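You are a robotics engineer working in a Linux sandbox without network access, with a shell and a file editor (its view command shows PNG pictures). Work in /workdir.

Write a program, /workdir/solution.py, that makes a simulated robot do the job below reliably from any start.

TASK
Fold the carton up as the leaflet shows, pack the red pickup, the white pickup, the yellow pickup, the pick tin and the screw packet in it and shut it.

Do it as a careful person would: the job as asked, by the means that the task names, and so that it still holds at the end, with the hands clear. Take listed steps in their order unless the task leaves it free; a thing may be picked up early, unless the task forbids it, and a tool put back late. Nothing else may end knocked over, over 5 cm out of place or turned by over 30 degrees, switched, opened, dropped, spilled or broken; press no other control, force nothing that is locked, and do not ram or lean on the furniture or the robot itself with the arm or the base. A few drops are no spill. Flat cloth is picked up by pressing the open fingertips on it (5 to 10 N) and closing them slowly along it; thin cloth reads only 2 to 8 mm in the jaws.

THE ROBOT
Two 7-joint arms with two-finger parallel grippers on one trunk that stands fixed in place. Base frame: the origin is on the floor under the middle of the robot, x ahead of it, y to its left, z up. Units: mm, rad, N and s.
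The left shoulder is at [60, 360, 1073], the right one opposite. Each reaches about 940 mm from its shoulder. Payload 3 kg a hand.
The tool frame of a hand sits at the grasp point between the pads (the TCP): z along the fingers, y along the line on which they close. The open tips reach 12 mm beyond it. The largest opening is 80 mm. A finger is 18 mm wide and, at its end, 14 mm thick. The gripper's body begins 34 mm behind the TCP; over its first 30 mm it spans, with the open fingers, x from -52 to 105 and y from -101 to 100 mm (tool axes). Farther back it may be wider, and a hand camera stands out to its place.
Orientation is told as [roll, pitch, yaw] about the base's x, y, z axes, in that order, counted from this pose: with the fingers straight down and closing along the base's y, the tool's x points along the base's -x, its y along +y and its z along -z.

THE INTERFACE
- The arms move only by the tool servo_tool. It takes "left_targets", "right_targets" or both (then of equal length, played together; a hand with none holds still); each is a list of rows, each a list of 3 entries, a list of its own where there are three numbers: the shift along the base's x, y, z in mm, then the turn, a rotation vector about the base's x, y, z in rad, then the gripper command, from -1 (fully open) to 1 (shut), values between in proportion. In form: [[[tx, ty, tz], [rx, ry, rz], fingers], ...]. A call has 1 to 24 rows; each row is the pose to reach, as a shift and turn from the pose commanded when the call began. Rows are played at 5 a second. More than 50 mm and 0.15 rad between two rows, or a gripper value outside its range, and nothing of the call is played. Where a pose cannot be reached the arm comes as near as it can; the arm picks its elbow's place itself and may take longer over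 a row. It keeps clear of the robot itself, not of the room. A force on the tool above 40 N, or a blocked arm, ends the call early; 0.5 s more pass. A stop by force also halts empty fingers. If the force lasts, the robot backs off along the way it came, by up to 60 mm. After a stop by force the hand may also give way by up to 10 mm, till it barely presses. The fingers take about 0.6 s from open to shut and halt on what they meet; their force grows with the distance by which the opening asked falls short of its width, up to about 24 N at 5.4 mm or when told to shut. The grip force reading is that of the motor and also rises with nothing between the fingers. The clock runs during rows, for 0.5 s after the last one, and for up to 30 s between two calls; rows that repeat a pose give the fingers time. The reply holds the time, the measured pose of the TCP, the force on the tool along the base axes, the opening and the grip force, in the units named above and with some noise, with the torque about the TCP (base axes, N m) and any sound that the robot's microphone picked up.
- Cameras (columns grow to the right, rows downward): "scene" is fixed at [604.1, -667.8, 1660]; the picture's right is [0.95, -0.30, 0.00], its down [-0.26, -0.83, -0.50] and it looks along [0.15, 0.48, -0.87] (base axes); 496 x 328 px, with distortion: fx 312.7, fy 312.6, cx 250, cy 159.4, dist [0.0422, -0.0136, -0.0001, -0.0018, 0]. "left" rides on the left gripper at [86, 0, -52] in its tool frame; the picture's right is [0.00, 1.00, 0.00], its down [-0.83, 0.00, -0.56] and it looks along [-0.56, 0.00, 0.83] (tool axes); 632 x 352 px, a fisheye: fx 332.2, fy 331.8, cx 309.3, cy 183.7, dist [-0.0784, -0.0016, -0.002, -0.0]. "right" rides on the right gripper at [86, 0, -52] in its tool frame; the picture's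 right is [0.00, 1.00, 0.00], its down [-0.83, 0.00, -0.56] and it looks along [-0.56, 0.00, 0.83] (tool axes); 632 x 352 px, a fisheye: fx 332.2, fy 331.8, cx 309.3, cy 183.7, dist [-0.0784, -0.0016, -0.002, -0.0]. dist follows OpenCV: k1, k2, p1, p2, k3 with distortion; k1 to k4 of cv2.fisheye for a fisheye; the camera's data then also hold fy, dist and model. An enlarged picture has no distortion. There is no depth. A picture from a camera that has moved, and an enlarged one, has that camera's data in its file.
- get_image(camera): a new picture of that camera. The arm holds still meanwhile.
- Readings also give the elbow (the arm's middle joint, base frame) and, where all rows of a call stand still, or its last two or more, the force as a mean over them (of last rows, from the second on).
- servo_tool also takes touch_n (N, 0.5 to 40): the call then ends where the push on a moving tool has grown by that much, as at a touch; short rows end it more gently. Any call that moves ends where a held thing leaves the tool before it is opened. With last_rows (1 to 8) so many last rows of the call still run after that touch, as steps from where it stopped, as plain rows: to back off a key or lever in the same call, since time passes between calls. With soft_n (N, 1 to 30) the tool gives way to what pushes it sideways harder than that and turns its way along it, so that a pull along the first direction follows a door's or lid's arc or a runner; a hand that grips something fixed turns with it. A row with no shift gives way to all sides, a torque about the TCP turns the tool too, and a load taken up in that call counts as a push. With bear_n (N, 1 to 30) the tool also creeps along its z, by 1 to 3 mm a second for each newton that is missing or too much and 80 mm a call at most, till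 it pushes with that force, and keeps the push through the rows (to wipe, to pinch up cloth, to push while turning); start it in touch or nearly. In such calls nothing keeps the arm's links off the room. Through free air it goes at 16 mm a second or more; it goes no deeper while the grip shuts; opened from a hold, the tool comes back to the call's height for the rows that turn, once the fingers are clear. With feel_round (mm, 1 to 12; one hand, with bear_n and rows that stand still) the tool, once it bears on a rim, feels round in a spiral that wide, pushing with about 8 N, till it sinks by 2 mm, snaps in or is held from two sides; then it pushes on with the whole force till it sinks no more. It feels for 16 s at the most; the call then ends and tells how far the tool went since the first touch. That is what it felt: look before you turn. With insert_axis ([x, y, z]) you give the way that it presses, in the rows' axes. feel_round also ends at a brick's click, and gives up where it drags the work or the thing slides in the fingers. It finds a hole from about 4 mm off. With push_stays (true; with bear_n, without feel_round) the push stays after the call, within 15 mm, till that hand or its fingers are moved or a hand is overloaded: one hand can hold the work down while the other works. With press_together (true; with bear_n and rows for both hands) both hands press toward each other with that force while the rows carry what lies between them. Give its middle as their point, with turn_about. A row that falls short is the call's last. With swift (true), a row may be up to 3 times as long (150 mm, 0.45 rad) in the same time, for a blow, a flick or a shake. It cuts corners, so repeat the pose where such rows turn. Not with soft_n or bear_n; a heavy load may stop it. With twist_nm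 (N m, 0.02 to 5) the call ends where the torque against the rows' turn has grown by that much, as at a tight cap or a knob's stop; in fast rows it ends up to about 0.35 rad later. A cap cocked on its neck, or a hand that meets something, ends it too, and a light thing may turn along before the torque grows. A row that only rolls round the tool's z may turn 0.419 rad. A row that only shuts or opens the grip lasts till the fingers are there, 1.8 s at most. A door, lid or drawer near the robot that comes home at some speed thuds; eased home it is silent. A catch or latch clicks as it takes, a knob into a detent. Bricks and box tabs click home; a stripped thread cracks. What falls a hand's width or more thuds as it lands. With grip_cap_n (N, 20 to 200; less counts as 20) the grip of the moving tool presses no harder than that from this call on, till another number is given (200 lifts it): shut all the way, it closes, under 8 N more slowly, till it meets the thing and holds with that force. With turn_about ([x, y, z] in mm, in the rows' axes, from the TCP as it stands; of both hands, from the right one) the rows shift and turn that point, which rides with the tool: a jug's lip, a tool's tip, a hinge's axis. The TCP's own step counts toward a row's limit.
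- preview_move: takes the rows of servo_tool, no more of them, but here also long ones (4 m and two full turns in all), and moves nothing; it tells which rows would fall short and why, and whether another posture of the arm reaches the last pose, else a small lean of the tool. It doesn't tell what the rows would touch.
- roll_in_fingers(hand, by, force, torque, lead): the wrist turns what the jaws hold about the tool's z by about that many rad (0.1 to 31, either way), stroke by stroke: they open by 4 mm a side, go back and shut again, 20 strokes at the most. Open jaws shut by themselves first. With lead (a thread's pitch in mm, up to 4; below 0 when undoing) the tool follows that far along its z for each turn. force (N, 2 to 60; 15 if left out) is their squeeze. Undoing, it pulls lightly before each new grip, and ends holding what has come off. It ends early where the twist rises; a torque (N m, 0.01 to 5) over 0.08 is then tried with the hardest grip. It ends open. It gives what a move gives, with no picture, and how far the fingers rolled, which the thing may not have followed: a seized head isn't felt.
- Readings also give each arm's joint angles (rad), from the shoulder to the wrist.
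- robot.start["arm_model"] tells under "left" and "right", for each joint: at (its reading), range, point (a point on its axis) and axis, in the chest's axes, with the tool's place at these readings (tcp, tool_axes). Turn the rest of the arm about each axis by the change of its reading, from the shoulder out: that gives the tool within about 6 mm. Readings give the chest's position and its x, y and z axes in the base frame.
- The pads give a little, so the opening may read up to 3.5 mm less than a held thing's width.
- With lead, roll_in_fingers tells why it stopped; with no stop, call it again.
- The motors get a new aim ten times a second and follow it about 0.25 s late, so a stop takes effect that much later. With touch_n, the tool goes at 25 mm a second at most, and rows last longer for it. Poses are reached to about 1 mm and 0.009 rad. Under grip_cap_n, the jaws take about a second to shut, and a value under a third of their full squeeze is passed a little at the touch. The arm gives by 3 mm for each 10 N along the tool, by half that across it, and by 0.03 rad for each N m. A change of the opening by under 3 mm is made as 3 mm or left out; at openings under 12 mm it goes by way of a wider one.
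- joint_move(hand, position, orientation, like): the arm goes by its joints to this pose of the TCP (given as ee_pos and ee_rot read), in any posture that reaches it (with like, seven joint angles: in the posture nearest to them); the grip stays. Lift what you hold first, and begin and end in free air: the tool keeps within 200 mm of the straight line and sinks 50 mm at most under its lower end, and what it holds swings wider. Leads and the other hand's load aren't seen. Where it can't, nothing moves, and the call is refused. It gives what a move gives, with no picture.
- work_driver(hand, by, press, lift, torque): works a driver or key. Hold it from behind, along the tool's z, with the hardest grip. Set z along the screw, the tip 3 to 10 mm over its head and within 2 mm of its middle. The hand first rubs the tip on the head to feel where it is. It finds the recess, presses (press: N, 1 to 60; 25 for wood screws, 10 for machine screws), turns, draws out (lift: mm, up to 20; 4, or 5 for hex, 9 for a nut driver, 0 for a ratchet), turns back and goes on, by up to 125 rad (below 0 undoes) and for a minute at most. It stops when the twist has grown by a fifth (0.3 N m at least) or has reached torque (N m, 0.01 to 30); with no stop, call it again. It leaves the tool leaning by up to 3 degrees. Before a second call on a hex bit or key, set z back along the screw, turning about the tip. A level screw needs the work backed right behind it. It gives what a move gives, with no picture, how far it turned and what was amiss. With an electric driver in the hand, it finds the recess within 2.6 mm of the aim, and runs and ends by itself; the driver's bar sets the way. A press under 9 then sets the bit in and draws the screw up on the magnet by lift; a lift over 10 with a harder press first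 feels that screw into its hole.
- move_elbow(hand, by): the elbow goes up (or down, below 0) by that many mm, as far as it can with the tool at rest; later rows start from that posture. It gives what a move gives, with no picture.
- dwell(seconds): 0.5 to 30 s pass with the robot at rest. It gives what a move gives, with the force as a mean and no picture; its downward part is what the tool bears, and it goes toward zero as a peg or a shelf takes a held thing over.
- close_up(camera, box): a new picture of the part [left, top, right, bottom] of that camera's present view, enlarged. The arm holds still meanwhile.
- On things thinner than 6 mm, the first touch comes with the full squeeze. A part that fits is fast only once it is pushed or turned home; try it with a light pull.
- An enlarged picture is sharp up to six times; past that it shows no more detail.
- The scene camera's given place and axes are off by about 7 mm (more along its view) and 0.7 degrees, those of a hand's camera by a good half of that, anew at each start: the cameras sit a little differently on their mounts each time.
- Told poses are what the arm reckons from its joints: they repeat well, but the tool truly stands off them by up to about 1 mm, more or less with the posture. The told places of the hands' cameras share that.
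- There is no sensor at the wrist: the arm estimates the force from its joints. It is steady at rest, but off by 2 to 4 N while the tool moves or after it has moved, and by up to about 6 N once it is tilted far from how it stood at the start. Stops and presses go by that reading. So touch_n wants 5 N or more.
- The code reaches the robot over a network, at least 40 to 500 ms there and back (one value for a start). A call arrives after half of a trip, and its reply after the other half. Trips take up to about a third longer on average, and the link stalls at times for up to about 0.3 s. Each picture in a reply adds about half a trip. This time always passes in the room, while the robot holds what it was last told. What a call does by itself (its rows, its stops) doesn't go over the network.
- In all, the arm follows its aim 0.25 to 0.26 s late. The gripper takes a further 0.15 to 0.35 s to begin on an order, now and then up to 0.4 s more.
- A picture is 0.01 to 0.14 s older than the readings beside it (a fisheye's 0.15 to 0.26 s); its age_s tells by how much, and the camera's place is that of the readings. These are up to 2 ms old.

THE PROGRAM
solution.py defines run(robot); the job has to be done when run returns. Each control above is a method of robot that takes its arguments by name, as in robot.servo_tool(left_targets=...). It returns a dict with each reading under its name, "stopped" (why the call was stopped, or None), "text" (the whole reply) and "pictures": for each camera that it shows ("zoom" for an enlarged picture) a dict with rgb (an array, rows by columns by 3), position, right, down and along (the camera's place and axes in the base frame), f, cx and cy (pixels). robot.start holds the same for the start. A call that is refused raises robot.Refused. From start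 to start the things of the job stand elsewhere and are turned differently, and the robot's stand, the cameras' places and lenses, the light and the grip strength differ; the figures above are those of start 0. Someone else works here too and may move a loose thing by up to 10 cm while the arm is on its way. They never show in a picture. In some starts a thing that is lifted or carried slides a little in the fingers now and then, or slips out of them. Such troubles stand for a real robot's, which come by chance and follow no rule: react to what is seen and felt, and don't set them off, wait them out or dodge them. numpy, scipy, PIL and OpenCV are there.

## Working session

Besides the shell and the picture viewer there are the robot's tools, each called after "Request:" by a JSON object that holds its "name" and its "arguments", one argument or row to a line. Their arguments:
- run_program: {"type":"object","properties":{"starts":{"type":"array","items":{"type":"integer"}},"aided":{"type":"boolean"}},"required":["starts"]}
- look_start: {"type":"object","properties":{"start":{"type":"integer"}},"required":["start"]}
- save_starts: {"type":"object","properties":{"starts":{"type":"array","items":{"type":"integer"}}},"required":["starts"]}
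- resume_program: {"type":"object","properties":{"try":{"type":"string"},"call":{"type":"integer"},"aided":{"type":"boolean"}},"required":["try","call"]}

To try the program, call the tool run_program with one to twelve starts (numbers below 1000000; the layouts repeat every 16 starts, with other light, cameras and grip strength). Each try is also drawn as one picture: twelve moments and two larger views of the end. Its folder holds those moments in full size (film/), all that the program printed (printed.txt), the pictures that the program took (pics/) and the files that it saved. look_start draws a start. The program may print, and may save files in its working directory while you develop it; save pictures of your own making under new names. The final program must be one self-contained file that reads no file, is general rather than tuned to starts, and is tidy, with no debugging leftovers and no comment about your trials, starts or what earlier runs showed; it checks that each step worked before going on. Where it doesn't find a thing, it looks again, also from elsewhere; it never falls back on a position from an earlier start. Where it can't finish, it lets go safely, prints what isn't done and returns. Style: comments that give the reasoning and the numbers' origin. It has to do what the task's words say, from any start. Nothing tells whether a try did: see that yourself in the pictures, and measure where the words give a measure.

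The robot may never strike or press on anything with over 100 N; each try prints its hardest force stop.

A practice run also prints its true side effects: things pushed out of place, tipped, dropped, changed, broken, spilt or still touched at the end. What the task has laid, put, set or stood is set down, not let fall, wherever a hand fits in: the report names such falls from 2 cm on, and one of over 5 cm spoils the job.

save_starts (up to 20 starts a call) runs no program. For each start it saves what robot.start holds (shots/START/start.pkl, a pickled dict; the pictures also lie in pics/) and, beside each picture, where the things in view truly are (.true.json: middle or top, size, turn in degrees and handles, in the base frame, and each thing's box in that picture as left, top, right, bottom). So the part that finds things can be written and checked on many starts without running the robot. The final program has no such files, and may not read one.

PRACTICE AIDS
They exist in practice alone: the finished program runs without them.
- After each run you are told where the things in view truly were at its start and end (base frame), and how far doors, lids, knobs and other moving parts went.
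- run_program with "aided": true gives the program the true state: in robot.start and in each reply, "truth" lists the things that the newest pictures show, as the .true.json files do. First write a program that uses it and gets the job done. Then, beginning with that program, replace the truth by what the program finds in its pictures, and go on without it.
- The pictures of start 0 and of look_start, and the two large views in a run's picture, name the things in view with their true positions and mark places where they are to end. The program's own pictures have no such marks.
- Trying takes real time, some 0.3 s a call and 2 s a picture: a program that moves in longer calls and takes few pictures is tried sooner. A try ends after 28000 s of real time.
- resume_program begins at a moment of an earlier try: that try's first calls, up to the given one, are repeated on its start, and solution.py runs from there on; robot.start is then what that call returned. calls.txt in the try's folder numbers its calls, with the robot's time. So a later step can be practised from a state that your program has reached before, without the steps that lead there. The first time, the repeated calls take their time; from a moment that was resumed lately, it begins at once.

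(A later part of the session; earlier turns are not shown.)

Request:
{"name": "run_program", "arguments": {
  "starts": [124,125,126,127,128,129,130,131,132,133,134,135]
}}

```text
start 124: the program ran to its end; ended at 1457 s after 667 calls; force stops 0; side effects: none; picture: runs/123_start124/film.png
truly, at the start (base frame, mm): carton middle [715.0, -216.0, 741.0], turned -178.0 degrees; red pickup middle [678.0, 94.0, 758.0], turned 94.0 degrees; carton inside top [715.0, -218.0, 743.0], turned -178.0 degrees; white pickup middle [736.0, 102.0, 758.0], turned 85.0 degrees; yellow pickup middle [794.0, 109.0, 758.0], turned 92.0 degrees; pick tin middle [868.0, 63.0, 757.0], turned 100.0 degrees; screw packet middle [868.0, 143.0, 757.0], turned 84.0 degrees; grey t-shirt middle [715.0, 356.0, 781.0], its own corners (two of the hem, then the upper outer ends) [[579.0, 400.0, 742.0], [715.0, 374.0, 741.0], [629.0, 279.0, 743.0], [645.0, 434.0, 741.0]], the middle of its top edge [854.0, 347.0, 749.0], 13% lying open; carton right side middle [604.0, -219.0, 741.0], turned to 0.0 degrees (shut 90.0, open 0.0); carton right back ear middle [608.0, -330.0, 741.0], turned to 0.0 degrees (shut 90.0, open 0.0); carton back wall middle [719.0, -327.0, 741.0], turned to -0.0 degrees (shut 90.0, open 0.0); carton right front ear middle [601.0, -107.0, 741.0], turned to -0.0 degrees (shut 90.0, open 0.0); packing board middle [783.0, 103.0, 744.0], turned 90.0 degrees; carton right lid wing middle [621.0, -440.0, 741.0], turned to 0.0 degrees (shut 90.0, open 0.0); carton front wall middle [712.0, -105.0, 741.0], turned to -0.0 degrees (shut 90.0, open 0.0); carton lid middle [722.0, -433.0, 741.0], turned to 0.0 degrees (shut 90.0, open 0.0)
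truly, at the end (base frame, mm): carton middle [632.0, -129.0, 741.0], turned -180.0 degrees; red pickup middle [587.0, -105.0, 752.0], turned 91.0 degrees; carton inside top [632.0, -131.0, 743.0], turned -180.0 degrees; white pickup middle [628.0, -101.0, 752.0], turned 91.0 degrees; yellow pickup middle [668.0, -103.0, 752.0], turned 90.0 degrees; pick tin middle [655.0, -175.0, 751.0], turned 101.0 degrees; screw packet middle [593.0, -172.0, 751.0], turned 87.0 degrees; grey t-shirt middle [715.0, 356.0, 781.0], its own corners (two of the hem, then the upper outer ends) [[579.0, 400.0, 742.0], [715.0, 374.0, 741.0], [629.0, 279.0, 743.0], [645.0, 434.0, 741.0]], the middle of its top edge [854.0, 347.0, 749.0], 13% lying open; carton wall top middle [632.0, -46.0, 791.0], turned to 90.2 degrees (shut 90.0, open 0.0); carton front wall middle [632.0, -42.0, 766.0], turned to 89.4 degrees (shut 90.0, open 0.0); carton inner wall middle [632.0, -49.0, 766.0], turned to 89.0 degrees (shut 90.0, open 0.0); packing board middle [782.0, 104.0, 744.0], turned 90.0 degrees; carton right side middle [546.0, -129.0, 766.0], turned to 89.6 degrees (shut 90.0, open 0.0); carton right lid wing middle [553.0, -134.0, 770.0], turned to 97.5 degrees (shut 90.0, open 0.0); carton lid middle [632.0, -136.0, 789.0], turned to 93.7 degrees (shut 90.0, open 0.0); carton right back ear middle [574.0, -213.0, 766.0], turned to 89.5 degrees (shut 90.0, open 0.0)
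truly, parts that move: carton right side turns from 90 (shut) to 0 (open) degrees: 0 at the start, 0 to 141.6 on the way, 89.6 at the end; carton right back ear turns from 90 (shut) to 0 (open) degrees: 0 at the start, -9.8 to 163.4 on the way, 89.5 at the end; carton back wall turns from 90 (shut) to 0 (open) degrees: -0 at the start, -0.6 to 90.7 on the way, 87.5 at the end; carton right front ear turns from 90 (shut) to 0 (open) degrees: -0 at the start, -9.6 to 128 on the way, 89.6 at the end; carton right lid wing turns from 90 (shut) to 0 (open) degrees: 0 at the start, 0 to 170.2 on the way, 97.5 at the end; carton front wall turns from 90 (shut) to 0 (open) degrees: -0 at the start, -0.7 to 93.8 on the way, 89.4 at the end; carton lid turns from 90 (shut) to 0 (open) degrees: 0 at the start, -3 to 93.7 on the way, 93.7 at the end; carton wall top turns from 90 (shut) to 0 (open) degrees: -0 at the start, -0.6 to 98.1 on the way, 90.2 at the end
Trouble with packing the red pickup: it slipped out of the fingers.
Trouble with packing the yellow pickup: it slipped out of the fingers.
The carton is folded, packed and shut.

start 125: the program ran to its end; ended at 1276 s after 545 calls; force stops 0; side effects: none; picture: runs/123_start125/film.png
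truly, at the start (base frame, mm): carton middle [736.0, -213.0, 741.0], turned 170.0 degrees; red pickup middle [832.0, 117.0, 758.0], turned -81.0 degrees; carton inside top [736.0, -214.0, 743.0], turned 170.0 degrees; white pickup middle [775.0, 104.0, 758.0], turned -90.0 degrees; yellow pickup middle [717.0, 91.0, 758.0], turned -83.0 degrees; pick tin middle [640.0, 131.0, 757.0], turned -75.0 degrees; screw packet middle [647.0, 51.0, 757.0], turned -91.0 degrees; grey t-shirt middle [715.0, 356.0, 781.0], its own corners (two of the hem, then the upper outer ends) [[579.0, 400.0, 742.0], [715.0, 374.0, 741.0], [629.0, 279.0, 743.0], [645.0, 434.0, 741.0]], the middle of its top edge [854.0, 347.0, 749.0], 13% lying open; carton right back ear middle [608.0, -303.0, 741.0], turned to 0.0 degrees (shut 90.0, open 0.0); carton right side middle [627.0, -194.0, 741.0], turned to 0.0 degrees (shut 90.0, open 0.0); carton right lid wing middle [599.0, -413.0, 741.0], turned to 0.0 degrees (shut 90.0, open 0.0); carton back wall middle [717.0, -322.0, 741.0], turned to -0.0 degrees (shut 90.0, open 0.0); carton lid middle [699.0, -427.0, 741.0], turned to 0.0 degrees (shut 90.0, open 0.0); carton right front ear middle [646.0, -83.0, 741.0], turned to -0.0 degrees (shut 90.0, open 0.0); packing board middle [728.0, 98.0, 744.0], turned -85.0 degrees; carton front wall middle [755.0, -103.0, 741.0], turned to -0.0 degrees (shut 90.0, open 0.0)
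truly, at the end (base frame, mm): carton middle [625.0, -130.0, 741.0], turned 180.0 degrees; red pickup middle [583.0, -103.0, 752.0], turned -90.0 degrees; carton inside top [625.0, -132.0, 743.0], turned 180.0 degrees; white pickup middle [624.0, -101.0, 752.0], turned -90.0 degrees; yellow pickup middle [664.0, -103.0, 752.0], turned -89.0 degrees; pick tin middle [654.0, -177.0, 751.0], turned -36.0 degrees; screw packet middle [586.0, -174.0, 751.0], turned -91.0 degrees; grey t-shirt middle [715.0, 356.0, 781.0], its own corners (two of the hem, then the upper outer ends) [[579.0, 400.0, 742.0], [715.0, 374.0, 741.0], [629.0, 279.0, 743.0], [645.0, 434.0, 741.0]], the middle of its top edge [854.0, 347.0, 749.0], 13% lying open; carton wall top middle [625.0, -46.0, 790.0], turned to 91.1 degrees (shut 90.0, open 0.0); packing board middle [728.0, 98.0, 744.0], turned -85.0 degrees; carton front wall middle [625.0, -43.0, 766.0], turned to 89.4 degrees (shut 90.0, open 0.0); carton inner wall middle [625.0, -50.0, 766.0], turned to 88.0 degrees (shut 90.0, open 0.0); carton lid flap middle [625.0, -55.0, 767.0], turned to 86.2 degrees (shut 90.0, open 0.0); carton right side middle [539.0, -130.0, 766.0], turned to 90.5 degrees (shut 90.0, open 0.0); carton right lid wing middle [546.0, -134.0, 770.0], turned to 97.4 degrees (shut 90.0, open 0.0); carton lid middle [625.0, -137.0, 789.0], turned to 93.5 degrees (shut 90.0, open 0.0)
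truly, parts that move: carton right back ear turns from 90 (shut) to 0 (open) degrees: 0 at the start, -5.7 to 163.1 on the way, 89.5 at the end; carton right side turns from 90 (shut) to 0 (open) degrees: 0 at the start, 0 to 139 on the way, 90.5 at the end; carton right lid wing turns from 90 (shut) to 0 (open) degrees: 0 at the start, 0 to 170.5 on the way, 97.4 at the end; carton back wall turns from 90 (shut) to 0 (open) degrees: -0 at the start, -0.9 to 90.7 on the way, 87.5 at the end; carton lid turns from 90 (shut) to 0 (open) degrees: 0 at the start, -3 to 93.5 on the way, 93.5 at the end; carton right front ear turns from 90 (shut) to 0 (open) degrees: -0 at the start, -5.5 to 123.2 on the way, 89.6 at the end; carton front wall turns from 90 (shut) to 0 (open) degrees: -0 at the start, -0.4 to 93.9 on the way, 89.4 at the end; carton left side turns from 90 (shut) to 0 (open) degrees: 0 at the start, -0.1 to 143.9 on the way, 91 at the end
The carton is folded, packed and shut.

start 126: the program ran to its end; ended at 1223 s after 540 calls; force stops 0; side effects: none; picture: runs/123_start126/film.png
truly, at the start (base frame, mm): carton middle [752.0, -220.0, 741.0], turned -179.0 degrees; red pickup middle [594.0, 105.0, 758.0], turned 90.0 degrees; carton inside top [752.0, -222.0, 743.0], turned -179.0 degrees; white pickup middle [653.0, 109.0, 758.0], turned 81.0 degrees; yellow pickup middle [711.0, 113.0, 758.0], turned 88.0 degrees; pick tin middle [782.0, 62.0, 757.0], turned 96.0 degrees; screw packet middle [787.0, 142.0, 757.0], turned 80.0 degrees; carton right side middle [641.0, -223.0, 741.0], turned to 0.0 degrees (shut 90.0, open 0.0); grey t-shirt middle [715.0, 356.0, 781.0], its own corners (two of the hem, then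 the upper outer ends) [[579.0, 400.0, 742.0], [715.0, 374.0, 741.0], [629.0, 279.0, 743.0], [645.0, 434.0, 741.0]], the middle of its top edge [854.0, 347.0, 749.0], 13% lying open; carton right back ear middle [644.0, -333.0, 741.0], turned to 0.0 degrees (shut 90.0, open 0.0); carton right front ear middle [638.0, -110.0, 741.0], turned to -0.0 degrees (shut 90.0, open 0.0); carton back wall middle [755.0, -331.0, 741.0], turned to -0.0 degrees (shut 90.0, open 0.0); carton front wall middle [749.0, -109.0, 741.0], turned to -0.0 degrees (shut 90.0, open 0.0); packing board middle [700.0, 108.0, 744.0], turned 86.0 degrees; carton right lid wing middle [657.0, -443.0, 741.0], turned to 0.0 degrees (shut 90.0, open 0.0); carton wall top middle [749.0, -81.0, 741.0], turned to -0.0 degrees (shut 90.0, open 0.0)
truly, at the end (base frame, mm): carton middle [630.0, -127.0, 741.0], turned -180.0 degrees; red pickup middle [586.0, -102.0, 752.0], turned 90.0 degrees; carton inside top [630.0, -129.0, 743.0], turned -180.0 degrees; white pickup middle [626.0, -98.0, 752.0], turned 90.0 degrees; yellow pickup middle [666.0, -100.0, 752.0], turned 89.0 degrees; pick tin middle [656.0, -175.0, 751.0], turned 176.0 degrees; screw packet middle [590.0, -170.0, 751.0], turned 91.0 degrees; packing board middle [700.0, 108.0, 744.0], turned 86.0 degrees; grey t-shirt middle [715.0, 356.0, 781.0], its own corners (two of the hem, then the upper outer ends) [[579.0, 400.0, 742.0], [715.0, 374.0, 741.0], [629.0, 279.0, 743.0], [645.0, 434.0, 741.0]], the middle of its top edge [854.0, 347.0, 749.0], 13% lying open; carton wall top middle [630.0, -43.0, 790.0], turned to 91.2 degrees (shut 90.0, open 0.0); carton right front ear middle [572.0, -43.0, 766.0], turned to 89.6 degrees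 (shut 90.0, open 0.0); carton front wall middle [630.0, -40.0, 766.0], turned to 89.4 degrees (shut 90.0, open 0.0); carton inner wall middle [630.0, -47.0, 766.0], turned to 88.0 degrees (shut 90.0, open 0.0); carton right side middle [543.0, -127.0, 766.0], turned to 89.6 degrees (shut 90.0, open 0.0); carton right lid wing middle [550.0, -131.0, 770.0], turned to 97.7 degrees (shut 90.0, open 0.0); carton lid middle [630.0, -134.0, 789.0], turned to 93.6 degrees (shut 90.0, open 0.0)
truly, parts that move: carton right side turns from 90 (shut) to 0 (open) degrees: 0 at the start, 0 to 141.2 on the way, 89.6 at the end; carton right back ear turns from 90 (shut) to 0 (open) degrees: 0 at the start, -9 to 163.8 on the way, 89.4 at the end; carton right front ear turns from 90 (shut) to 0 (open) degrees: -0 at the start, -8.9 to 127.5 on the way, 89.6 at the end; carton back wall turns from 90 (shut) to 0 (open) degrees: -0 at the start, -0.5 to 90.7 on the way, 87.5 at the end; carton front wall turns from 90 (shut) to 0 (open) degrees: -0 at the start, -1.2 to 93.6 on the way, 89.4 at the end; carton right lid wing turns from 90 (shut) to 0 (open) degrees: 0 at the start, -4.1 to 171 on the way, 97.7 at the end; carton wall top turns from 90 (shut) to 0 (open) degrees: -0 at the start, -0.6 to 98.8 on the way, 91.2 at the end; carton left side turns from 90 (shut) to 0 (open) degrees: 0 at the start, -0.1 to 144 on the way, 91 at the end
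Trouble with packing the pick tin: it is not in the fingers.
The carton is folded, packed and shut.

start 127: the program ran to its end; ended at 1273 s after 547 calls; force stops 0; side effects: none; picture: runs/123_start127/film.png
truly, at the start (base frame, mm): carton middle [699.0, -320.0, 741.0], turned 163.0 degrees; red pickup middle [829.0, 22.0, 758.0], turned -86.0 degrees; carton inside top [699.0, -321.0, 743.0], turned 163.0 degrees; white pickup middle [771.0, 15.0, 758.0], turned -95.0 degrees; yellow pickup middle [713.0, 7.0, 758.0], turned -88.0 degrees; pick tin middle [640.0, 54.0, 757.0], turned -80.0 degrees; screw packet middle [639.0, -26.0, 757.0], turned -96.0 degrees; packing board middle [724.0, 13.0, 744.0], turned -90.0 degrees; grey t-shirt middle [715.0, 306.0, 781.0], its own corners (two of the hem, then the upper outer ends) [[579.0, 350.0, 742.0], [715.0, 324.0, 741.0], [629.0, 229.0, 743.0], [645.0, 384.0, 741.0]], the middle of its top edge [854.0, 297.0, 749.0], 13% lying open; carton right side middle [593.0, -287.0, 741.0], turned to 0.0 degrees (shut 90.0, open 0.0); carton right back ear middle [560.0, -393.0, 741.0], turned to 0.0 degrees (shut 90.0, open 0.0); carton right front ear middle [626.0, -179.0, 741.0], turned to -0.0 degrees (shut 90.0, open 0.0); carton back wall middle [666.0, -426.0, 741.0], turned to -0.0 degrees (shut 90.0, open 0.0); carton front wall middle [732.0, -213.0, 741.0], turned to -0.0 degrees (shut 90.0, open 0.0); carton wall top middle [740.0, -186.0, 741.0], turned to -0.0 degrees (shut 90.0, open 0.0); carton inner wall middle [748.0, -160.0, 741.0], turned to 0.0 degrees (shut 90.0, open 0.0)
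truly, at the end (base frame, mm): carton middle [629.0, -173.0, 741.0], turned 180.0 degrees; red pickup middle [583.0, -143.0, 752.0], turned -90.0 degrees; carton inside top [629.0, -175.0, 743.0], turned 180.0 degrees; white pickup middle [623.0, -142.0, 752.0], turned -90.0 degrees; yellow pickup middle [664.0, -145.0, 752.0], turned -90.0 degrees; pick tin middle [653.0, -219.0, 751.0], turned -41.0 degrees; screw packet middle [587.0, -214.0, 751.0], turned -92.0 degrees; grey t-shirt middle [715.0, 306.0, 781.0], its own corners (two of the hem, then the upper outer ends) [[579.0, 350.0, 742.0], [715.0, 324.0, 741.0], [629.0, 229.0, 743.0], [645.0, 384.0, 741.0]], the middle of its top edge [854.0, 297.0, 749.0], 13% lying open; carton wall top middle [629.0, -89.0, 791.0], turned to 89.3 degrees (shut 90.0, open 0.0); packing board middle [724.0, 13.0, 744.0], turned -90.0 degrees; carton front wall middle [629.0, -86.0, 766.0], turned to 89.4 degrees (shut 90.0, open 0.0); carton right back ear middle [570.0, -256.0, 766.0], turned to 89.5 degrees (shut 90.0, open 0.0); carton inner wall middle [629.0, -93.0, 766.0], turned to 89.9 degrees (shut 90.0, open 0.0); carton back wall middle [629.0, -261.0, 766.0], turned to 87.5 degrees (shut 90.0, open 0.0); carton left back ear middle [688.0, -256.0, 766.0], turned to 89.4 degrees (shut 90.0, open 0.0)
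truly, parts that move: carton right side turns from 90 (shut) to 0 (open) degrees: 0 at the start, 0 to 140.5 on the way, 90.3 at the end; carton right back ear turns from 90 (shut) to 0 (open) degrees: 0 at the start, -7.8 to 161.3 on the way, 89.5 at the end; carton right front ear turns from 90 (shut) to 0 (open) degrees: -0 at the start, -7.6 to 124.9 on the way, 89.6 at the end; carton back wall turns from 90 (shut) to 0 (open) degrees: -0 at the start, -0.3 to 90.7 on the way, 87.5 at the end; carton front wall turns from 90 (shut) to 0 (open) degrees: -0 at the start, -0.1 to 94 on the way, 89.4 at the end; carton wall top turns from 90 (shut) to 0 (open) degrees: -0 at the start, -0.5 to 98.6 on the way, 89.3 at the end; carton inner wall turns from 90 (shut) to 0 (open) degrees: 0 at the start, 0 to 108.7 on the way, 89.9 at the end; carton left side turns from 90 (shut) to 0 (open) degrees: 0 at the start, -0.1 to 143.7 on the way, 90.2 at the end
The carton is folded, packed and shut.

start 128: the program ran to its end; ended at 1180 s after 566 calls; force stops 0; side effects: none; picture: runs/123_start128/film.png
truly, at the start (base frame, mm): carton middle [710.0, -218.0, 741.0], turned -169.0 degrees; red pickup middle [886.0, 119.0, 758.0], turned -84.0 degrees; carton inside top [711.0, -220.0, 743.0], turned -169.0 degrees; white pickup middle [829.0, 109.0, 758.0], turned -93.0 degrees; yellow pickup middle [771.0, 100.0, 758.0], turned -86.0 degrees; pick tin middle [696.0, 144.0, 757.0], turned -78.0 degrees; screw packet middle [698.0, 64.0, 757.0], turned -94.0 degrees; grey t-shirt middle [715.0, 356.0, 781.0], its own corners (two of the hem, then the upper outer ends) [[579.0, 400.0, 742.0], [715.0, 374.0, 741.0], [629.0, 279.0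, 743.0], [645.0, 435.0, 741.0]], the middle of its top edge [854.0, 347.0, 749.0], 13% lying open; carton right back ear middle [622.0, -347.0, 741.0], turned to 0.0 degrees (shut 90.0, open 0.0); carton right side middle [601.0, -239.0, 741.0], turned to 0.0 degrees (shut 90.0, open 0.0); carton back wall middle [731.0, -327.0, 741.0], turned to -0.0 degrees (shut 90.0, open 0.0); carton right lid wing middle [652.0, -453.0, 741.0], turned to 0.0 degrees (shut 90.0, open 0.0); carton right front ear middle [581.0, -128.0, 741.0], turned to -0.0 degrees (shut 90.0, open 0.0); carton lid middle [751.0, -432.0, 741.0], turned to 0.0 degrees (shut 90.0, open 0.0); packing board middle [782.0, 106.0, 744.0], turned -88.0 degrees; carton front wall middle [690.0, -109.0, 741.0], turned to -0.0 degrees (shut 90.0, open 0.0)
truly, at the end (base frame, mm): carton middle [625.0, -129.0, 741.0], turned -179.0 degrees; red pickup middle [584.0, -103.0, 752.0], turned -89.0 degrees; carton inside top [625.0, -131.0, 743.0], turned -179.0 degrees; white pickup middle [624.0, -99.0, 752.0], turned -90.0 degrees; yellow pickup middle [664.0, -101.0, 752.0], turned -89.0 degrees; pick tin middle [655.0, -175.0, 751.0], turned -38.0 degrees; screw packet middle [586.0, -173.0, 751.0], turned -92.0 degrees; grey t-shirt middle [715.0, 356.0, 781.0], its own corners (two of the hem, then the upper outer ends) [[579.0, 400.0, 742.0], [715.0, 374.0, 741.0], [629.0, 279.0, 743.0], [645.0, 435.0, 741.0]], the middle of its top edge [854.0, 347.0, 749.0], 13% lying open; carton wall top middle [624.0, -45.0, 790.0], turned to 91.9 degrees (shut 90.0, open 0.0); carton front wall middle [624.0, -42.0, 766.0], turned to 89.4 degrees (shut 90.0, open 0.0); carton inner wall middle [624.0, -49.0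, 766.0], turned to 87.3 degrees (shut 90.0, open 0.0); packing board middle [782.0, 106.0, 744.0], turned -88.0 degrees; carton right side middle [539.0, -130.0, 766.0], turned to 90.8 degrees (shut 90.0, open 0.0); carton right lid wing middle [545.0, -134.0, 769.0], turned to 96.8 degrees (shut 90.0, open 0.0); carton lid middle [625.0, -136.0, 788.0], turned to 93.9 degrees (shut 90.0, open 0.0); carton right back ear middle [567.0, -213.0, 766.0], turned to 89.5 degrees (shut 90.0, open 0.0)
truly, parts that move: carton right back ear turns from 90 (shut) to 0 (open) degrees: 0 at the start, -7.1 to 162.5 on the way, 89.5 at the end; carton right side turns from 90 (shut) to 0 (open) degrees: 0 at the start, 0 to 140.1 on the way, 90.8 at the end; carton back wall turns from 90 (shut) to 0 (open) degrees: -0 at the start, -0.7 to 90.7 on the way, 87.5 at the end; carton right lid wing turns from 90 (shut) to 0 (open) degrees: 0 at the start, 0 to 170.4 on the way, 96.8 at the end; carton right front ear turns from 90 (shut) to 0 (open) degrees: -0 at the start, -7 to 129.1 on the way, 89.6 at the end; carton lid turns from 90 (shut) to 0 (open) degrees: 0 at the start, -3 to 93.9 on the way, 93.9 at the end; carton front wall turns from 90 (shut) to 0 (open) degrees: -0 at the start, -0.4 to 94.6 on the way, 89.4 at the end; carton left side turns from 90 (shut) to 0 (open) degrees: 0 at the start, -0.1 to 144.4 on the way, 91 at the end
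The carton is folded, packed and shut.

start 129: the program ran to its end; ended at 1139 s after 563 calls; force stops 0; side effects: none; picture: runs/123_start129/film.png
truly, at the start (base frame, mm): carton middle [738.0, -274.0, 741.0], turned 164.0 degrees; red pickup middle [874.0, 105.0, 758.0], turned -84.0 degrees; carton inside top [738.0, -276.0, 743.0], turned 164.0 degrees; white pickup middle [816.0, 96.0, 758.0], turned -93.0 degrees; yellow pickup middle [759.0, 86.0, 758.0], turned -86.0 degrees; pick tin middle [683.0, 130.0, 757.0], turned -78.0 degrees; screw packet middle [686.0, 50.0, 757.0], turned -94.0 degrees; carton right back ear middle [601.0, -350.0, 741.0], turned to 0.0 degrees (shut 90.0, open 0.0); carton right side middle [631.0, -243.0, 741.0], turned to 0.0 degrees (shut 90.0, open 0.0); carton right lid wing middle [580.0, -458.0, 741.0], turned to 0.0 degrees (shut 90.0, open 0.0); carton right front ear middle [663.0, -135.0, 741.0], turned to -0.0 degrees (shut 90.0, open 0.0); grey t-shirt middle [765.0, 306.0, 781.0], its own corners (two of the hem, then the upper outer ends) [[629.0, 350.0, 742.0], [765.0, 324.0, 741.0], [679.0, 229.0, 743.0], [695.0, 385.0, 741.0]], the middle of its top edge [904.0, 297.0, 749.0], 13% lying open; carton back wall middle [708.0, -381.0, 741.0], turned to -0.0 degrees (shut 90.0, open 0.0); carton lid middle [678.0, -483.0, 741.0], turned to 0.0 degrees (shut 90.0, open 0.0); carton front wall middle [769.0, -167.0, 741.0], turned to -0.0 degrees (shut 90.0, open 0.0); packing board middle [769.0, 92.0, 744.0], turned -88.0 degrees
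truly, at the end (base frame, mm): carton middle [681.0, -128.0, 741.0], turned 180.0 degrees; red pickup middle [641.0, -98.0, 752.0], turned -91.0 degrees; carton inside top [681.0, -129.0, 743.0], turned 180.0 degrees; white pickup middle [681.0, -96.0, 752.0], turned -90.0 degrees; yellow pickup middle [721.0, -100.0, 752.0], turned -90.0 degrees; pick tin middle [710.0, -172.0, 751.0], turned -39.0 degrees; screw packet middle [642.0, -170.0, 751.0], turned -93.0 degrees; grey t-shirt middle [765.0, 306.0, 781.0], its own corners (two of the hem, then the upper outer ends) [[629.0, 350.0, 742.0], [765.0, 324.0, 741.0], [679.0, 229.0, 743.0], [695.0, 385.0, 741.0]], the middle of its top edge [904.0, 297.0, 749.0], 13% lying open; carton wall top middle [681.0, -44.0, 791.0], turned to 88.5 degrees (shut 90.0, open 0.0); carton front wall middle [681.0, -41.0, 766.0], turned to 89.4 degrees (shut 90.0, open 0.0); packing board middle [770.0, 92.0, 744.0], turned -88.0 degrees; carton inner wall middle [681.0, -48.0, 767.0], turned to 90.7 degrees (shut 90.0, open 0.0); carton right side middle [595.0, -128.0, 766.0], turned to 90.9 degrees (shut 90.0, open 0.0); carton right lid wing middle [602.0, -132.0, 771.0], turned to 97.3 degrees (shut 90.0, open 0.0); carton lid middle [681.0, -135.0, 790.0], turned to 92.9 degrees (shut 90.0, open 0.0); carton right back ear middle [623.0, -211.0, 766.0], turned to 89.5 degrees (shut 90.0, open 0.0)
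truly, parts that move: carton right back ear turns from 90 (shut) to 0 (open) degrees: 0 at the start, -8.8 to 163 on the way, 89.5 at the end; carton right side turns from 90 (shut) to 0 (open) degrees: 0 at the start, 0 to 141.1 on the way, 90.9 at the end; carton right lid wing turns from 90 (shut) to 0 (open) degrees: 0 at the start, -1.6 to 170.7 on the way, 97.3 at the end; carton right front ear turns from 90 (shut) to 0 (open) degrees: -0 at the start, -8.7 to 129.3 on the way, 89.6 at the end; carton back wall turns from 90 (shut) to 0 (open) degrees: -0 at the start, -0.3 to 90.7 on the way, 87.5 at the end; carton lid turns from 90 (shut) to 0 (open) degrees: 0 at the start, -3 to 92.9 on the way, 92.9 at the end; carton front wall turns from 90 (shut) to 0 (open) degrees: -0 at the start, -0.5 to 94.4 on the way, 89.4 at the end; carton wall top turns from 90 (shut) to 0 (open) degrees: -0 at the start, -0.6 to 98.6 on the way, 88.5 at the end
The carton is folded, packed and shut.

start 130: the program ran to its end; ended at 1466 s after 642 calls; force stops 0; side effects: none; picture: runs/123_start130/film.png
truly, at the start (base frame, mm): carton middle [692.0, -174.0, 741.0], turned -158.0 degrees; red pickup middle [610.0, 201.0, 758.0], turned 90.0 degrees; carton inside top [692.0, -175.0, 743.0], turned -158.0 degrees; white pickup middle [668.0, 205.0, 758.0], turned 81.0 degrees; yellow pickup middle [727.0, 209.0, 758.0], turned 88.0 degrees; pick tin middle [797.0, 158.0, 757.0], turned 96.0 degrees; screw packet middle [803.0, 238.0, 757.0], turned 80.0 degrees; carton right side middle [589.0, -215.0, 741.0], turned to 0.0 degrees (shut 90.0, open 0.0); carton front wall middle [650.0, -71.0, 741.0], turned to -0.0 degrees (shut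 90.0, open 0.0); carton back wall middle [733.0, -277.0, 741.0], turned to -0.0 degrees (shut 90.0, open 0.0); carton right front ear middle [546.0, -111.0, 741.0], turned to -0.0 degrees (shut 90.0, open 0.0); carton right back ear middle [630.0, -318.0, 741.0], turned to 0.0 degrees (shut 90.0, open 0.0); carton wall top middle [639.0, -45.0, 741.0], turned to -0.0 degrees (shut 90.0, open 0.0); carton left side middle [795.0, -132.0, 741.0], turned to 0.0 degrees (shut 90.0, open 0.0); carton inner wall middle [629.0, -19.0, 741.0], turned to -0.0 degrees (shut 90.0, open 0.0); carton left front ear middle [752.0, -28.0, 741.0], turned to -0.0 degrees (shut 90.0, open 0.0)
truly, at the end (base frame, mm): carton middle [627.0, -130.0, 741.0], turned -180.0 degrees; red pickup middle [583.0, -101.0, 752.0], turned 90.0 degrees; carton inside top [627.0, -131.0, 743.0], turned -180.0 degrees; white pickup middle [623.0, -98.0, 752.0], turned 90.0 degrees; yellow pickup middle [663.0, -101.0, 752.0], turned 90.0 degrees; pick tin middle [652.0, -174.0, 751.0], turned 137.0 degrees; screw packet middle [587.0, -171.0, 751.0], turned 89.0 degrees; packing board middle [715.0, 204.0, 744.0], turned 86.0 degrees; carton wall top middle [627.0, -46.0, 791.0], turned to 90.1 degrees (shut 90.0, open 0.0); carton right front ear middle [570.0, -46.0, 766.0], turned to 89.6 degrees (shut 90.0, open 0.0); carton front wall middle [627.0, -43.0, 766.0], turned to 89.4 degrees (shut 90.0, open 0.0); carton inner wall middle [627.0, -50.0, 766.0], turned to 89.1 degrees (shut 90.0, open 0.0); grey t-shirt middle [715.0, 456.0, 781.0], its own corners (two of the hem, then the upper outer ends) [[579.0, 500.0, 742.0], [715.0, 474.0, 741.0], [629.0, 379.0, 743.0], [645.0, 534.0, 741.0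]], the middle of its top edge [854.0, 447.0, 749.0], 13% lying open; carton right side middle [540.0, -130.0, 766.0], turned to 89.4 degrees (shut 90.0, open 0.0); carton right lid wing middle [548.0, -134.0, 771.0], turned to 97.0 degrees (shut 90.0, open 0.0); carton lid middle [627.0, -137.0, 790.0], turned to 93.0 degrees (shut 90.0, open 0.0)
truly, parts that move: carton right side turns from 90 (shut) to 0 (open) degrees: 0 at the start, 0 to 140.4 on the way, 89.4 at the end; carton front wall turns from 90 (shut) to 0 (open) degrees: -0 at the start, -1.1 to 94.2 on the way, 89.4 at the end; carton back wall turns from 90 (shut) to 0 (open) degrees: -0 at the start, -0.5 to 90.7 on the way, 87.5 at the end; carton right front ear turns from 90 (shut) to 0 (open) degrees: -0 at the start, -7.5 to 129.1 on the way, 89.6 at the end; carton right back ear turns from 90 (shut) to 0 (open) degrees: 0 at the start, -7.6 to 161.6 on the way, 89.4 at the end; carton wall top turns from 90 (shut) to 0 (open) degrees: -0 at the start, -0.6 to 98.8 on the way, 90.1 at the end; carton left side turns from 90 (shut) to 0 (open) degrees: 0 at the start, -0.1 to 144 on the way, 90.8 at the end; carton inner wall turns from 90 (shut) to 0 (open) degrees: -0 at the start, -0 to 105.9 on the way, 89.1 at the end
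Trouble with packing the red pickup: it is not in the fingers.
Trouble with packing the red pickup: it is not in the fingers.
Trouble with packing the red pickup: it is not in the fingers.
Trouble with packing the red pickup: it is not in the fingers.
Trouble with packing the red pickup: it is not in the fingers.
Trouble with packing the red pickup: it is not in the fingers.
Trouble with packing the red pickup: it is not in the fingers.
Trouble with packing the red pickup: it is not in the fingers.
The carton is folded, packed and shut.

start 131: the program ran to its end; ended at 1083 s after 519 calls; force stops 0; side effects: none; picture: runs/123_start131/film.png
truly, at the start (base frame, mm): carton middle [742.0, -175.0, 741.0], turned 173.0 degrees; red pickup middle [619.0, 231.0, 758.0], turned 77.0 degrees; carton inside top [742.0, -177.0, 743.0], turned 173.0 degrees; white pickup middle [677.0, 221.0, 758.0], turned 68.0 degrees; yellow pickup middle [734.0, 211.0, 758.0], turned 75.0 degrees; pick tin middle [791.0, 145.0, 757.0], turned 83.0 degrees; screw packet middle [815.0, 221.0, 757.0], turned 67.0 degrees; carton right side middle [632.0, -161.0, 741.0], turned to 0.0 degrees (shut 90.0, open 0.0); carton right back ear middle [618.0, -271.0, 741.0], turned to 0.0 degrees (shut 90.0, open 0.0); carton right front ear middle [646.0, -49.0, 741.0], turned to -0.0 degrees (shut 90.0, open 0.0); carton right lid wing middle [614.0, -381.0, 741.0], turned to 0.0 degrees (shut 90.0, open 0.0); carton back wall middle [728.0, -285.0, 741.0], turned to -0.0 degrees (shut 90.0, open 0.0); carton front wall middle [756.0, -64.0, 741.0], turned to -0.0 degrees (shut 90.0, open 0.0); carton lid middle [714.0, -390.0, 741.0], turned to 0.0 degrees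 (shut 90.0, open 0.0); carton wall top middle [760.0, -37.0, 741.0], turned to -0.0 degrees (shut 90.0, open 0.0); carton inner wall middle [763.0, -10.0, 741.0], turned to 0.0 degrees (shut 90.0, open 0.0)
truly, at the end (base frame, mm): carton middle [628.0, -129.0, 741.0], turned -180.0 degrees; red pickup middle [584.0, -101.0, 752.0], turned 91.0 degrees; carton inside top [628.0, -131.0, 743.0], turned -180.0 degrees; white pickup middle [625.0, -105.0, 752.0], turned 90.0 degrees; yellow pickup middle [664.0, -100.0, 752.0], turned 90.0 degrees; pick tin middle [652.0, -175.0, 751.0], turned 122.0 degrees; screw packet middle [588.0, -171.0, 751.0], turned 90.0 degrees; packing board middle [722.0, 209.0, 744.0], turned 73.0 degrees; carton wall top middle [627.0, -45.0, 790.0], turned to 91.8 degrees (shut 90.0, open 0.0); carton front wall middle [627.0, -42.0, 766.0], turned to 89.4 degrees (shut 90.0, open 0.0); carton inner wall middle [627.0, -49.0, 766.0], turned to 87.3 degrees (shut 90.0, open 0.0); grey t-shirt middle [715.0, 456.0, 781.0], its own corners (two of the hem, then the upper outer ends) [[579.0, 500.0, 742.0], [715.0, 474.0, 741.0], [629.0, 379.0, 743.0], [645.0, 534.0, 741.0]], the middle of its top edge [854.0, 447.0, 749.0], 13% lying open; carton right side middle [541.0, -129.0, 766.0], turned to 89.7 degrees (shut 90.0, open 0.0); carton right lid wing middle [548.0, -133.0, 771.0], turned to 97.3 degrees (shut 90.0, open 0.0); carton lid middle [628.0, -136.0, 790.0], turned to 92.9 degrees (shut 90.0, open 0.0); carton right back ear middle [569.0, -213.0, 766.0], turned to 89.4 degrees (shut 90.0, open 0.0)
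truly, parts that move: carton right side turns from 90 (shut) to 0 (open) degrees: 0 at the start, 0 to 141.6 on the way, 89.7 at the end; carton right back ear turns from 90 (shut) to 0 (open) degrees: 0 at the start, -9.8 to 163.3 on the way, 89.4 at the end; carton right front ear turns from 90 (shut) to 0 (open) degrees: -0 at the start, -9.6 to 127.9 on the way, 89.6 at the end; carton right lid wing turns from 90 (shut) to 0 (open) degrees: 0 at the start, 0 to 170.8 on the way, 97.3 at the end; carton back wall turns from 90 (shut) to 0 (open) degrees: -0 at the start, -0.3 to 90.7 on the way, 87.5 at the end; carton front wall turns from 90 (shut) to 0 (open) degrees: -0 at the start, -1.7 to 94 on the way, 89.4 at the end; carton lid turns from 90 (shut) to 0 (open) degrees: 0 at the start, -3.2 to 92.9 on the way, 92.9 at the end; carton wall top turns from 90 (shut) to 0 (open) degrees: -0 at the start, -0.6 to 98.7 on the way, 91.8 at the end
The carton is folded, packed and shut.

start 132: the program ran to its end; ended at 1372 s after 585 calls; force stops 0; side effects: none; picture: runs/123_start132/film.png
truly, at the start (base frame, mm): carton middle [731.0, -166.0, 741.0], turned -164.0 degrees; red pickup middle [822.0, 235.0, 758.0], turned -70.0 degrees; carton inside top [732.0, -168.0, 743.0], turned -164.0 degrees; white pickup middle [768.0, 211.0, 758.0], turned -79.0 degrees; yellow pickup middle [714.0, 188.0, 758.0], turned -72.0 degrees; pick tin middle [631.0, 212.0, 757.0], turned -64.0 degrees; screw packet middle [652.0, 135.0, 757.0], turned -80.0 degrees; carton right side middle [625.0, -197.0, 741.0], turned to 0.0 degrees (shut 90.0, open 0.0); carton right front ear middle [593.0, -89.0, 741.0], turned to -0.0 degrees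 (shut 90.0, open 0.0); carton front wall middle [700.0, -59.0, 741.0], turned to -0.0 degrees (shut 90.0, open 0.0); carton wall top middle [692.0, -32.0, 741.0], turned to -0.0 degrees (shut 90.0, open 0.0); grey t-shirt middle [715.0, 456.0, 781.0], its own corners (two of the hem, then the upper outer ends) [[579.0, 500.0, 742.0], [715.0, 474.0, 741.0], [629.0, 379.0, 743.0], [645.0, 534.0, 741.0]], the middle of its top edge [854.0, 447.0, 749.0], 13% lying open; carton right back ear middle [656.0, -303.0, 741.0], turned to 0.0 degrees (shut 90.0, open 0.0); carton inner wall middle [684.0, -6.0, 741.0], turned to 0.0 degrees (shut 90.0, open 0.0); packing board middle [723.0, 197.0, 744.0], turned -74.0 degrees; carton back wall middle [763.0, -273.0, 741.0], turned to -0.0 degrees (shut 90.0, open 0.0)
truly, at the end (base frame, mm): carton middle [627.0, -130.0, 741.0], turned -180.0 degrees; red pickup middle [584.0, -104.0, 752.0], turned -90.0 degrees; carton inside top [627.0, -132.0, 743.0], turned -180.0 degrees; white pickup middle [624.0, -101.0, 752.0], turned -90.0 degrees; yellow pickup middle [664.0, -104.0, 752.0], turned -90.0 degrees; pick tin middle [655.0, -177.0, 751.0], turned -25.0 degrees; screw packet middle [587.0, -174.0, 751.0], turned -90.0 degrees; packing board middle [723.0, 197.0, 744.0], turned -74.0 degrees; carton wall top middle [626.0, -47.0, 791.0], turned to 88.9 degrees (shut 90.0, open 0.0); carton front wall middle [626.0, -43.0, 766.0], turned to 89.4 degrees (shut 90.0, open 0.0); carton inner wall middle [626.0, -50.0, 766.0], turned to 90.2 degrees (shut 90.0, open 0.0); grey t-shirt middle [715.0, 456.0, 781.0], its own corners (two of the hem, then the upper outer ends) [[579.0, 500.0, 742.0], [715.0, 474.0, 741.0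], [629.0, 379.0, 743.0], [645.0, 534.0, 741.0]], the middle of its top edge [854.0, 447.0, 749.0], 13% lying open; carton right side middle [540.0, -130.0, 766.0], turned to 89.5 degrees (shut 90.0, open 0.0); carton right lid wing middle [547.0, -134.0, 770.0], turned to 97.9 degrees (shut 90.0, open 0.0); carton lid middle [627.0, -137.0, 789.0], turned to 93.4 degrees (shut 90.0, open 0.0); carton right back ear middle [568.0, -214.0, 766.0], turned to 89.4 degrees (shut 90.0, open 0.0)
truly, parts that move: carton right side turns from 90 (shut) to 0 (open) degrees: 0 at the start, 0 to 139.2 on the way, 89.5 at the end; carton right front ear turns from 90 (shut) to 0 (open) degrees: -0 at the start, -5.9 to 120.3 on the way, 89.6 at the end; carton front wall turns from 90 (shut) to 0 (open) degrees: -0 at the start, -0.1 to 93.3 on the way, 89.4 at the end; carton wall top turns from 90 (shut) to 0 (open) degrees: -0 at the start, -0.5 to 98.8 on the way, 88.9 at the end; carton right back ear turns from 90 (shut) to 0 (open) degrees: 0 at the start, -6 to 163.8 on the way, 89.4 at the end; carton inner wall turns from 90 (shut) to 0 (open) degrees: 0 at the start, 0 to 109.1 on the way, 90.2 at the end; carton back wall turns from 90 (shut) to 0 (open) degrees: -0 at the start, -0.8 to 90.7 on the way, 87.5 at the end; carton left side turns from 90 (shut) to 0 (open) degrees: 0 at the start, -0.1 to 143.7 on the way, 90.4 at the end
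Trouble with packing the white pickup: it is not in the fingers.
Trouble with packing the red pickup: it slipped out of the fingers.
The carton is folded, packed and shut.

start 133: the program ran to its end; ended at 1122 s after 537 calls; force stops 0; side effects: none; picture: runs/123_start133/film.png
truly, at the start (base frame, mm): carton middle [711.0, -219.0, 741.0], turned 172.0 degrees; red pickup middle [826.0, 86.0, 758.0], turned -105.0 degrees; carton inside top [711.0, -221.0, 743.0], turned 172.0 degrees; white pickup middle [769.0, 97.0, 758.0], turned -114.0 degrees; yellow pickup middle [711.0, 108.0, 758.0], turned -107.0 degrees; pick tin middle [656.0, 176.0, 757.0], turned -99.0 degrees; screw packet middle [630.0, 100.0, 757.0], turned -115.0 degrees; grey t-shirt middle [715.0, 356.0, 781.0], its own corners (two of the hem, then the upper outer ends) [[579.0, 400.0, 742.0], [715.0, 374.0, 741.0], [629.0, 279.0, 743.0], [645.0, 435.0, 741.0]], the middle of its top edge [854.0, 347.0, 749.0], 13% lying open; packing board middle [724.0, 110.0, 744.0], turned -109.0 degrees; carton right back ear middle [586.0, -313.0, 741.0], turned to 0.0 degrees (shut 90.0, open 0.0); carton right side middle [601.0, -204.0, 741.0], turned to 0.0 degrees (shut 90.0, open 0.0); carton right lid wing middle [580.0, -423.0, 741.0], turned to 0.0 degrees (shut 90.0, open 0.0); carton back wall middle [695.0, -330.0, 741.0], turned to -0.0 degrees (shut 90.0, open 0.0); carton right front ear middle [617.0, -92.0, 741.0], turned to -0.0 degrees (shut 90.0, open 0.0); carton lid middle [680.0, -435.0, 741.0], turned to 0.0 degrees (shut 90.0, open 0.0); carton front wall middle [727.0, -109.0, 741.0], turned to -0.0 degrees (shut 90.0, open 0.0)
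truly, at the end (base frame, mm): carton middle [625.0, -128.0, 741.0], turned -180.0 degrees; red pickup middle [584.0, -102.0, 752.0], turned -90.0 degrees; carton inside top [625.0, -130.0, 743.0], turned -180.0 degrees; white pickup middle [624.0, -98.0, 752.0], turned -90.0 degrees; yellow pickup middle [664.0, -101.0, 752.0], turned -90.0 degrees; pick tin middle [654.0, -175.0, 751.0], turned -59.0 degrees; screw packet middle [586.0, -171.0, 751.0], turned -88.0 degrees; grey t-shirt middle [715.0, 356.0, 781.0], its own corners (two of the hem, then the upper outer ends) [[579.0, 400.0, 742.0], [715.0, 374.0, 741.0], [629.0, 279.0, 743.0], [645.0, 435.0, 741.0]], the middle of its top edge [854.0, 347.0, 749.0], 13% lying open; carton wall top middle [625.0, -45.0, 790.0], turned to 90.6 degrees (shut 90.0, open 0.0); packing board middle [724.0, 110.0, 744.0], turned -109.0 degrees; carton front wall middle [625.0, -41.0, 766.0], turned to 89.4 degrees (shut 90.0, open 0.0); carton inner wall middle [625.0, -49.0, 766.0], turned to 88.5 degrees (shut 90.0, open 0.0); carton right side middle [539.0, -129.0, 766.0], turned to 90.5 degrees (shut 90.0, open 0.0); carton right lid wing middle [546.0, -133.0, 771.0], turned to 97.6 degrees (shut 90.0, open 0.0); carton lid middle [625.0, -135.0, 789.0], turned to 93.1 degrees (shut 90.0, open 0.0); carton right back ear middle [567.0, -211.0, 766.0], turned to 90.7 degrees (shut 90.0, open 0.0)
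truly, parts that move: carton right back ear turns from 90 (shut) to 0 (open) degrees: 0 at the start, -8.8 to 163.6 on the way, 90.7 at the end; carton right side turns from 90 (shut) to 0 (open) degrees: 0 at the start, 0 to 141.1 on the way, 90.5 at the end; carton right lid wing turns from 90 (shut) to 0 (open) degrees: 0 at the start, 0 to 170.6 on the way, 97.6 at the end; carton back wall turns from 90 (shut) to 0 (open) degrees: -0 at the start, -0.4 to 90.7 on the way, 87.6 at the end; carton right front ear turns from 90 (shut) to 0 (open) degrees: -0 at the start, -8.6 to 127.5 on the way, 89.6 at the end; carton lid turns from 90 (shut) to 0 (open) degrees: 0 at the start, -3.1 to 93.1 on the way, 93.1 at the end; carton front wall turns from 90 (shut) to 0 (open) degrees: -0 at the start, -0.8 to 93.9 on the way, 89.4 at the end; carton left side turns from 90 (shut) to 0 (open) degrees: 0 at the start, -0.1 to 144.1 on the way, 91 at the end
The carton is folded, packed and shut.

start 134: the program ran to its end; ended at 1055 s after 522 calls; force stops 0; side effects: none; picture: runs/123_start134/film.png
truly, at the start (base frame, mm): carton middle [697.0, -191.0, 741.0], turned -150.0 degrees; red pickup middle [822.0, 212.0, 758.0], turned -70.0 degrees; carton inside top [697.0, -192.0, 743.0], turned -150.0 degrees; white pickup middle [769.0, 189.0, 758.0], turned -79.0 degrees; yellow pickup middle [715.0, 165.0, 758.0], turned -72.0 degrees; pick tin middle [631.0, 190.0, 757.0], turned -64.0 degrees; screw packet middle [653.0, 113.0, 757.0], turned -80.0 degrees; carton right front ear middle [544.0, -150.0, 741.0], turned to -0.0 degrees (shut 90.0, open 0.0); carton right side middle [601.0, -247.0, 741.0], turned to 0.0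 degrees (shut 90.0, open 0.0); carton front wall middle [640.0, -95.0, 741.0], turned to -0.0 degrees (shut 90.0, open 0.0); carton wall top middle [626.0, -71.0, 741.0], turned to -0.0 degrees (shut 90.0, open 0.0); carton inner wall middle [612.0, -47.0, 741.0], turned to -0.0 degrees (shut 90.0, open 0.0); carton right back ear middle [657.0, -342.0, 741.0], turned to 0.0 degrees (shut 90.0, open 0.0); carton back wall middle [753.0, -287.0, 741.0], turned to -0.0 degrees (shut 90.0, open 0.0); carton left front ear middle [735.0, -38.0, 741.0], turned to -0.0 degrees (shut 90.0, open 0.0); carton left side middle [792.0, -134.0, 741.0], turned to 0.0 degrees (shut 90.0, open 0.0)
truly, at the end (base frame, mm): carton middle [627.0, -128.0, 741.0], turned -179.0 degrees; red pickup middle [585.0, -100.0, 752.0], turned -89.0 degrees; carton inside top [627.0, -130.0, 743.0], turned -179.0 degrees; white pickup middle [625.0, -97.0, 752.0], turned -89.0 degrees; yellow pickup middle [666.0, -100.0, 752.0], turned -89.0 degrees; pick tin middle [655.0, -173.0, 751.0], turned -23.0 degrees; screw packet middle [588.0, -170.0, 751.0], turned -91.0 degrees; packing board middle [724.0, 174.0, 744.0], turned -74.0 degrees; carton wall top middle [625.0, -45.0, 791.0], turned to 87.6 degrees (shut 90.0, open 0.0); carton front wall middle [625.0, -42.0, 766.0], turned to 89.4 degrees (shut 90.0, open 0.0); carton inner wall middle [625.0, -49.0, 767.0], turned to 91.5 degrees (shut 90.0, open 0.0); grey t-shirt middle [715.0, 456.0, 781.0], its own corners (two of the hem, then the upper outer ends) [[579.0, 500.0, 742.0], [715.0, 474.0, 741.0], [629.0, 379.0, 743.0], [645.0, 534.0, 741.0]], the middle of its top edge [854.0, 447.0, 749.0], 13% lying open; carton right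 side middle [540.0, -130.0, 766.0], turned to 89.5 degrees (shut 90.0, open 0.0); carton right lid wing middle [547.0, -134.0, 770.0], turned to 97.2 degrees (shut 90.0, open 0.0); carton lid middle [627.0, -135.0, 789.0], turned to 93.3 degrees (shut 90.0, open 0.0); carton right back ear middle [569.0, -213.0, 766.0], turned to 89.4 degrees (shut 90.0, open 0.0)
truly, parts that move: carton right front ear turns from 90 (shut) to 0 (open) degrees: -0 at the start, -6.2 to 128 on the way, 89.6 at the end; carton right side turns from 90 (shut) to 0 (open) degrees: 0 at the start, 0 to 139.5 on the way, 89.5 at the end; carton front wall turns from 90 (shut) to 0 (open) degrees: -0 at the start, -1.1 to 94.3 on the way, 89.4 at the end; carton wall top turns from 90 (shut) to 0 (open) degrees: -0 at the start, -0.5 to 98.6 on the way, 87.6 at the end; carton inner wall turns from 90 (shut) to 0 (open) degrees: -0 at the start, -0 to 107.2 on the way, 91.5 at the end; carton right back ear turns from 90 (shut) to 0 (open) degrees: 0 at the start, -6.3 to 165.6 on the way, 89.4 at the end; carton back wall turns from 90 (shut) to 0 (open) degrees: -0 at the start, -0.3 to 90.7 on the way, 87.5 at the end; carton left front ear turns from 90 (shut) to 0 (open) degrees: -0 at the start, -17.2 to 128.5 on the way, 89.6 at the end
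The carton is folded, packed and shut.

start 135: the program ran to its end; ended at 1108 s after 545 calls; force stops 0; side effects: none; picture: runs/123_start135/film.png
truly, at the start (base frame, mm): carton middle [696.0, -274.0, 741.0], turned -154.0 degrees; red pickup middle [820.0, 141.0, 758.0], turned -87.0 degrees; carton inside top [697.0, -275.0, 743.0], turned -154.0 degrees; white pickup middle [762.0, 134.0, 758.0], turned -96.0 degrees; yellow pickup middle [704.0, 127.0, 758.0], turned -89.0 degrees; pick tin middle [631.0, 175.0, 757.0], turned -81.0 degrees; screw packet middle [629.0, 95.0, 757.0], turned -97.0 degrees; carton front wall middle [648.0, -173.0, 741.0], turned to -0.0 degrees (shut 90.0, open 0.0); carton wall top middle [636.0, -148.0, 741.0], turned to -0.0 degrees (shut 90.0, open 0.0); carton inner wall middle [624.0, -123.0, 741.0], turned to 0.0 degrees (shut 90.0, open 0.0); carton left front ear middle [748.0, -124.0, 741.0], turned to -0.0 degrees (shut 90.0, open 0.0); carton right front ear middle [548.0, -220.0, 741.0], turned to -0.0 degrees (shut 90.0, open 0.0); carton left side middle [797.0, -226.0, 741.0], turned to 0.0 degrees (shut 90.0, open 0.0); carton right side middle [596.0, -322.0, 741.0], turned to 0.0 degrees (shut 90.0, open 0.0); carton back wall middle [744.0, -374.0, 741.0], turned to -0.0 degrees (shut 90.0, open 0.0); carton left back ear middle [844.0, -326.0, 741.0], turned to 0.0 degrees (shut 90.0, open 0.0)
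truly, at the end (base frame, mm): carton middle [626.0, -128.0, 741.0], turned -180.0 degrees; red pickup middle [585.0, -100.0, 752.0], turned -90.0 degrees; carton inside top [626.0, -130.0, 743.0], turned -180.0 degrees; white pickup middle [625.0, -96.0, 752.0], turned -90.0 degrees; yellow pickup middle [665.0, -99.0, 752.0], turned -90.0 degrees; pick tin middle [654.0, -173.0, 751.0], turned -41.0 degrees; screw packet middle [588.0, -169.0, 751.0], turned -96.0 degrees; packing board middle [715.0, 133.0, 744.0], turned -91.0 degrees; grey t-shirt middle [715.0, 356.0, 781.0], its own corners (two of the hem, then the upper outer ends) [[579.0, 400.0, 742.0], [715.0, 374.0, 741.0], [629.0, 279.0, 743.0], [645.0, 435.0, 741.0]], the middle of its top edge [854.0, 347.0, 749.0], 13% lying open; carton wall top middle [626.0, -44.0, 791.0], turned to 89.8 degrees (shut 90.0, open 0.0); carton front wall middle [626.0, -41.0, 766.0], turned to 89.4 degrees (shut 90.0, open 0.0); carton inner wall middle [626.0, -48.0, 766.0], turned to 89.4 degrees (shut 90.0, open 0.0); carton right side middle [540.0, -128.0, 766.0], turned to 90.8 degrees (shut 90.0, open 0.0); carton right lid wing middle [546.0, -132.0, 771.0], turned to 97.4 degrees (shut 90.0, open 0.0); carton lid middle [626.0, -135.0, 790.0], turned to 93.0 degrees (shut 90.0, open 0.0); carton right back ear middle [567.0, -211.0, 766.0], turned to 89.7 degrees (shut 90.0, open 0.0)
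truly, parts that move: carton front wall turns from 90 (shut) to 0 (open) degrees: -0 at the start, -0.3 to 94.2 on the way, 89.4 at the end; carton wall top turns from 90 (shut) to 0 (open) degrees: -0 at the start, -0.6 to 98.5 on the way, 89.8 at the end; carton inner wall turns from 90 (shut) to 0 (open) degrees: 0 at the start, 0 to 108.2 on the way, 89.4 at the end; carton left front ear turns from 90 (shut) to 0 (open) degrees: -0 at the start, -15.8 to 125.7 on the way, 89.6 at the end; carton right front ear turns from 90 (shut) to 0 (open) degrees: -0 at the start, -8.8 to 129.3 on the way, 89.6 at the end; carton left side turns from 90 (shut) to 0 (open) degrees: 0 at the start, -0.1 to 143.7 on the way, 91 at the end; carton right side turns from 90 (shut) to 0 (open) degrees: 0 at the start, 0 to 141.1 on the way, 90.8 at the end; carton back wall turns from 90 (shut) to 0 (open) degrees: -0 at the start, -0.2 to 90.7 on the way, 87.5 at the end
Trouble with packing the white pickup: it is not in the fingers.
The carton is folded, packed and shut.
```

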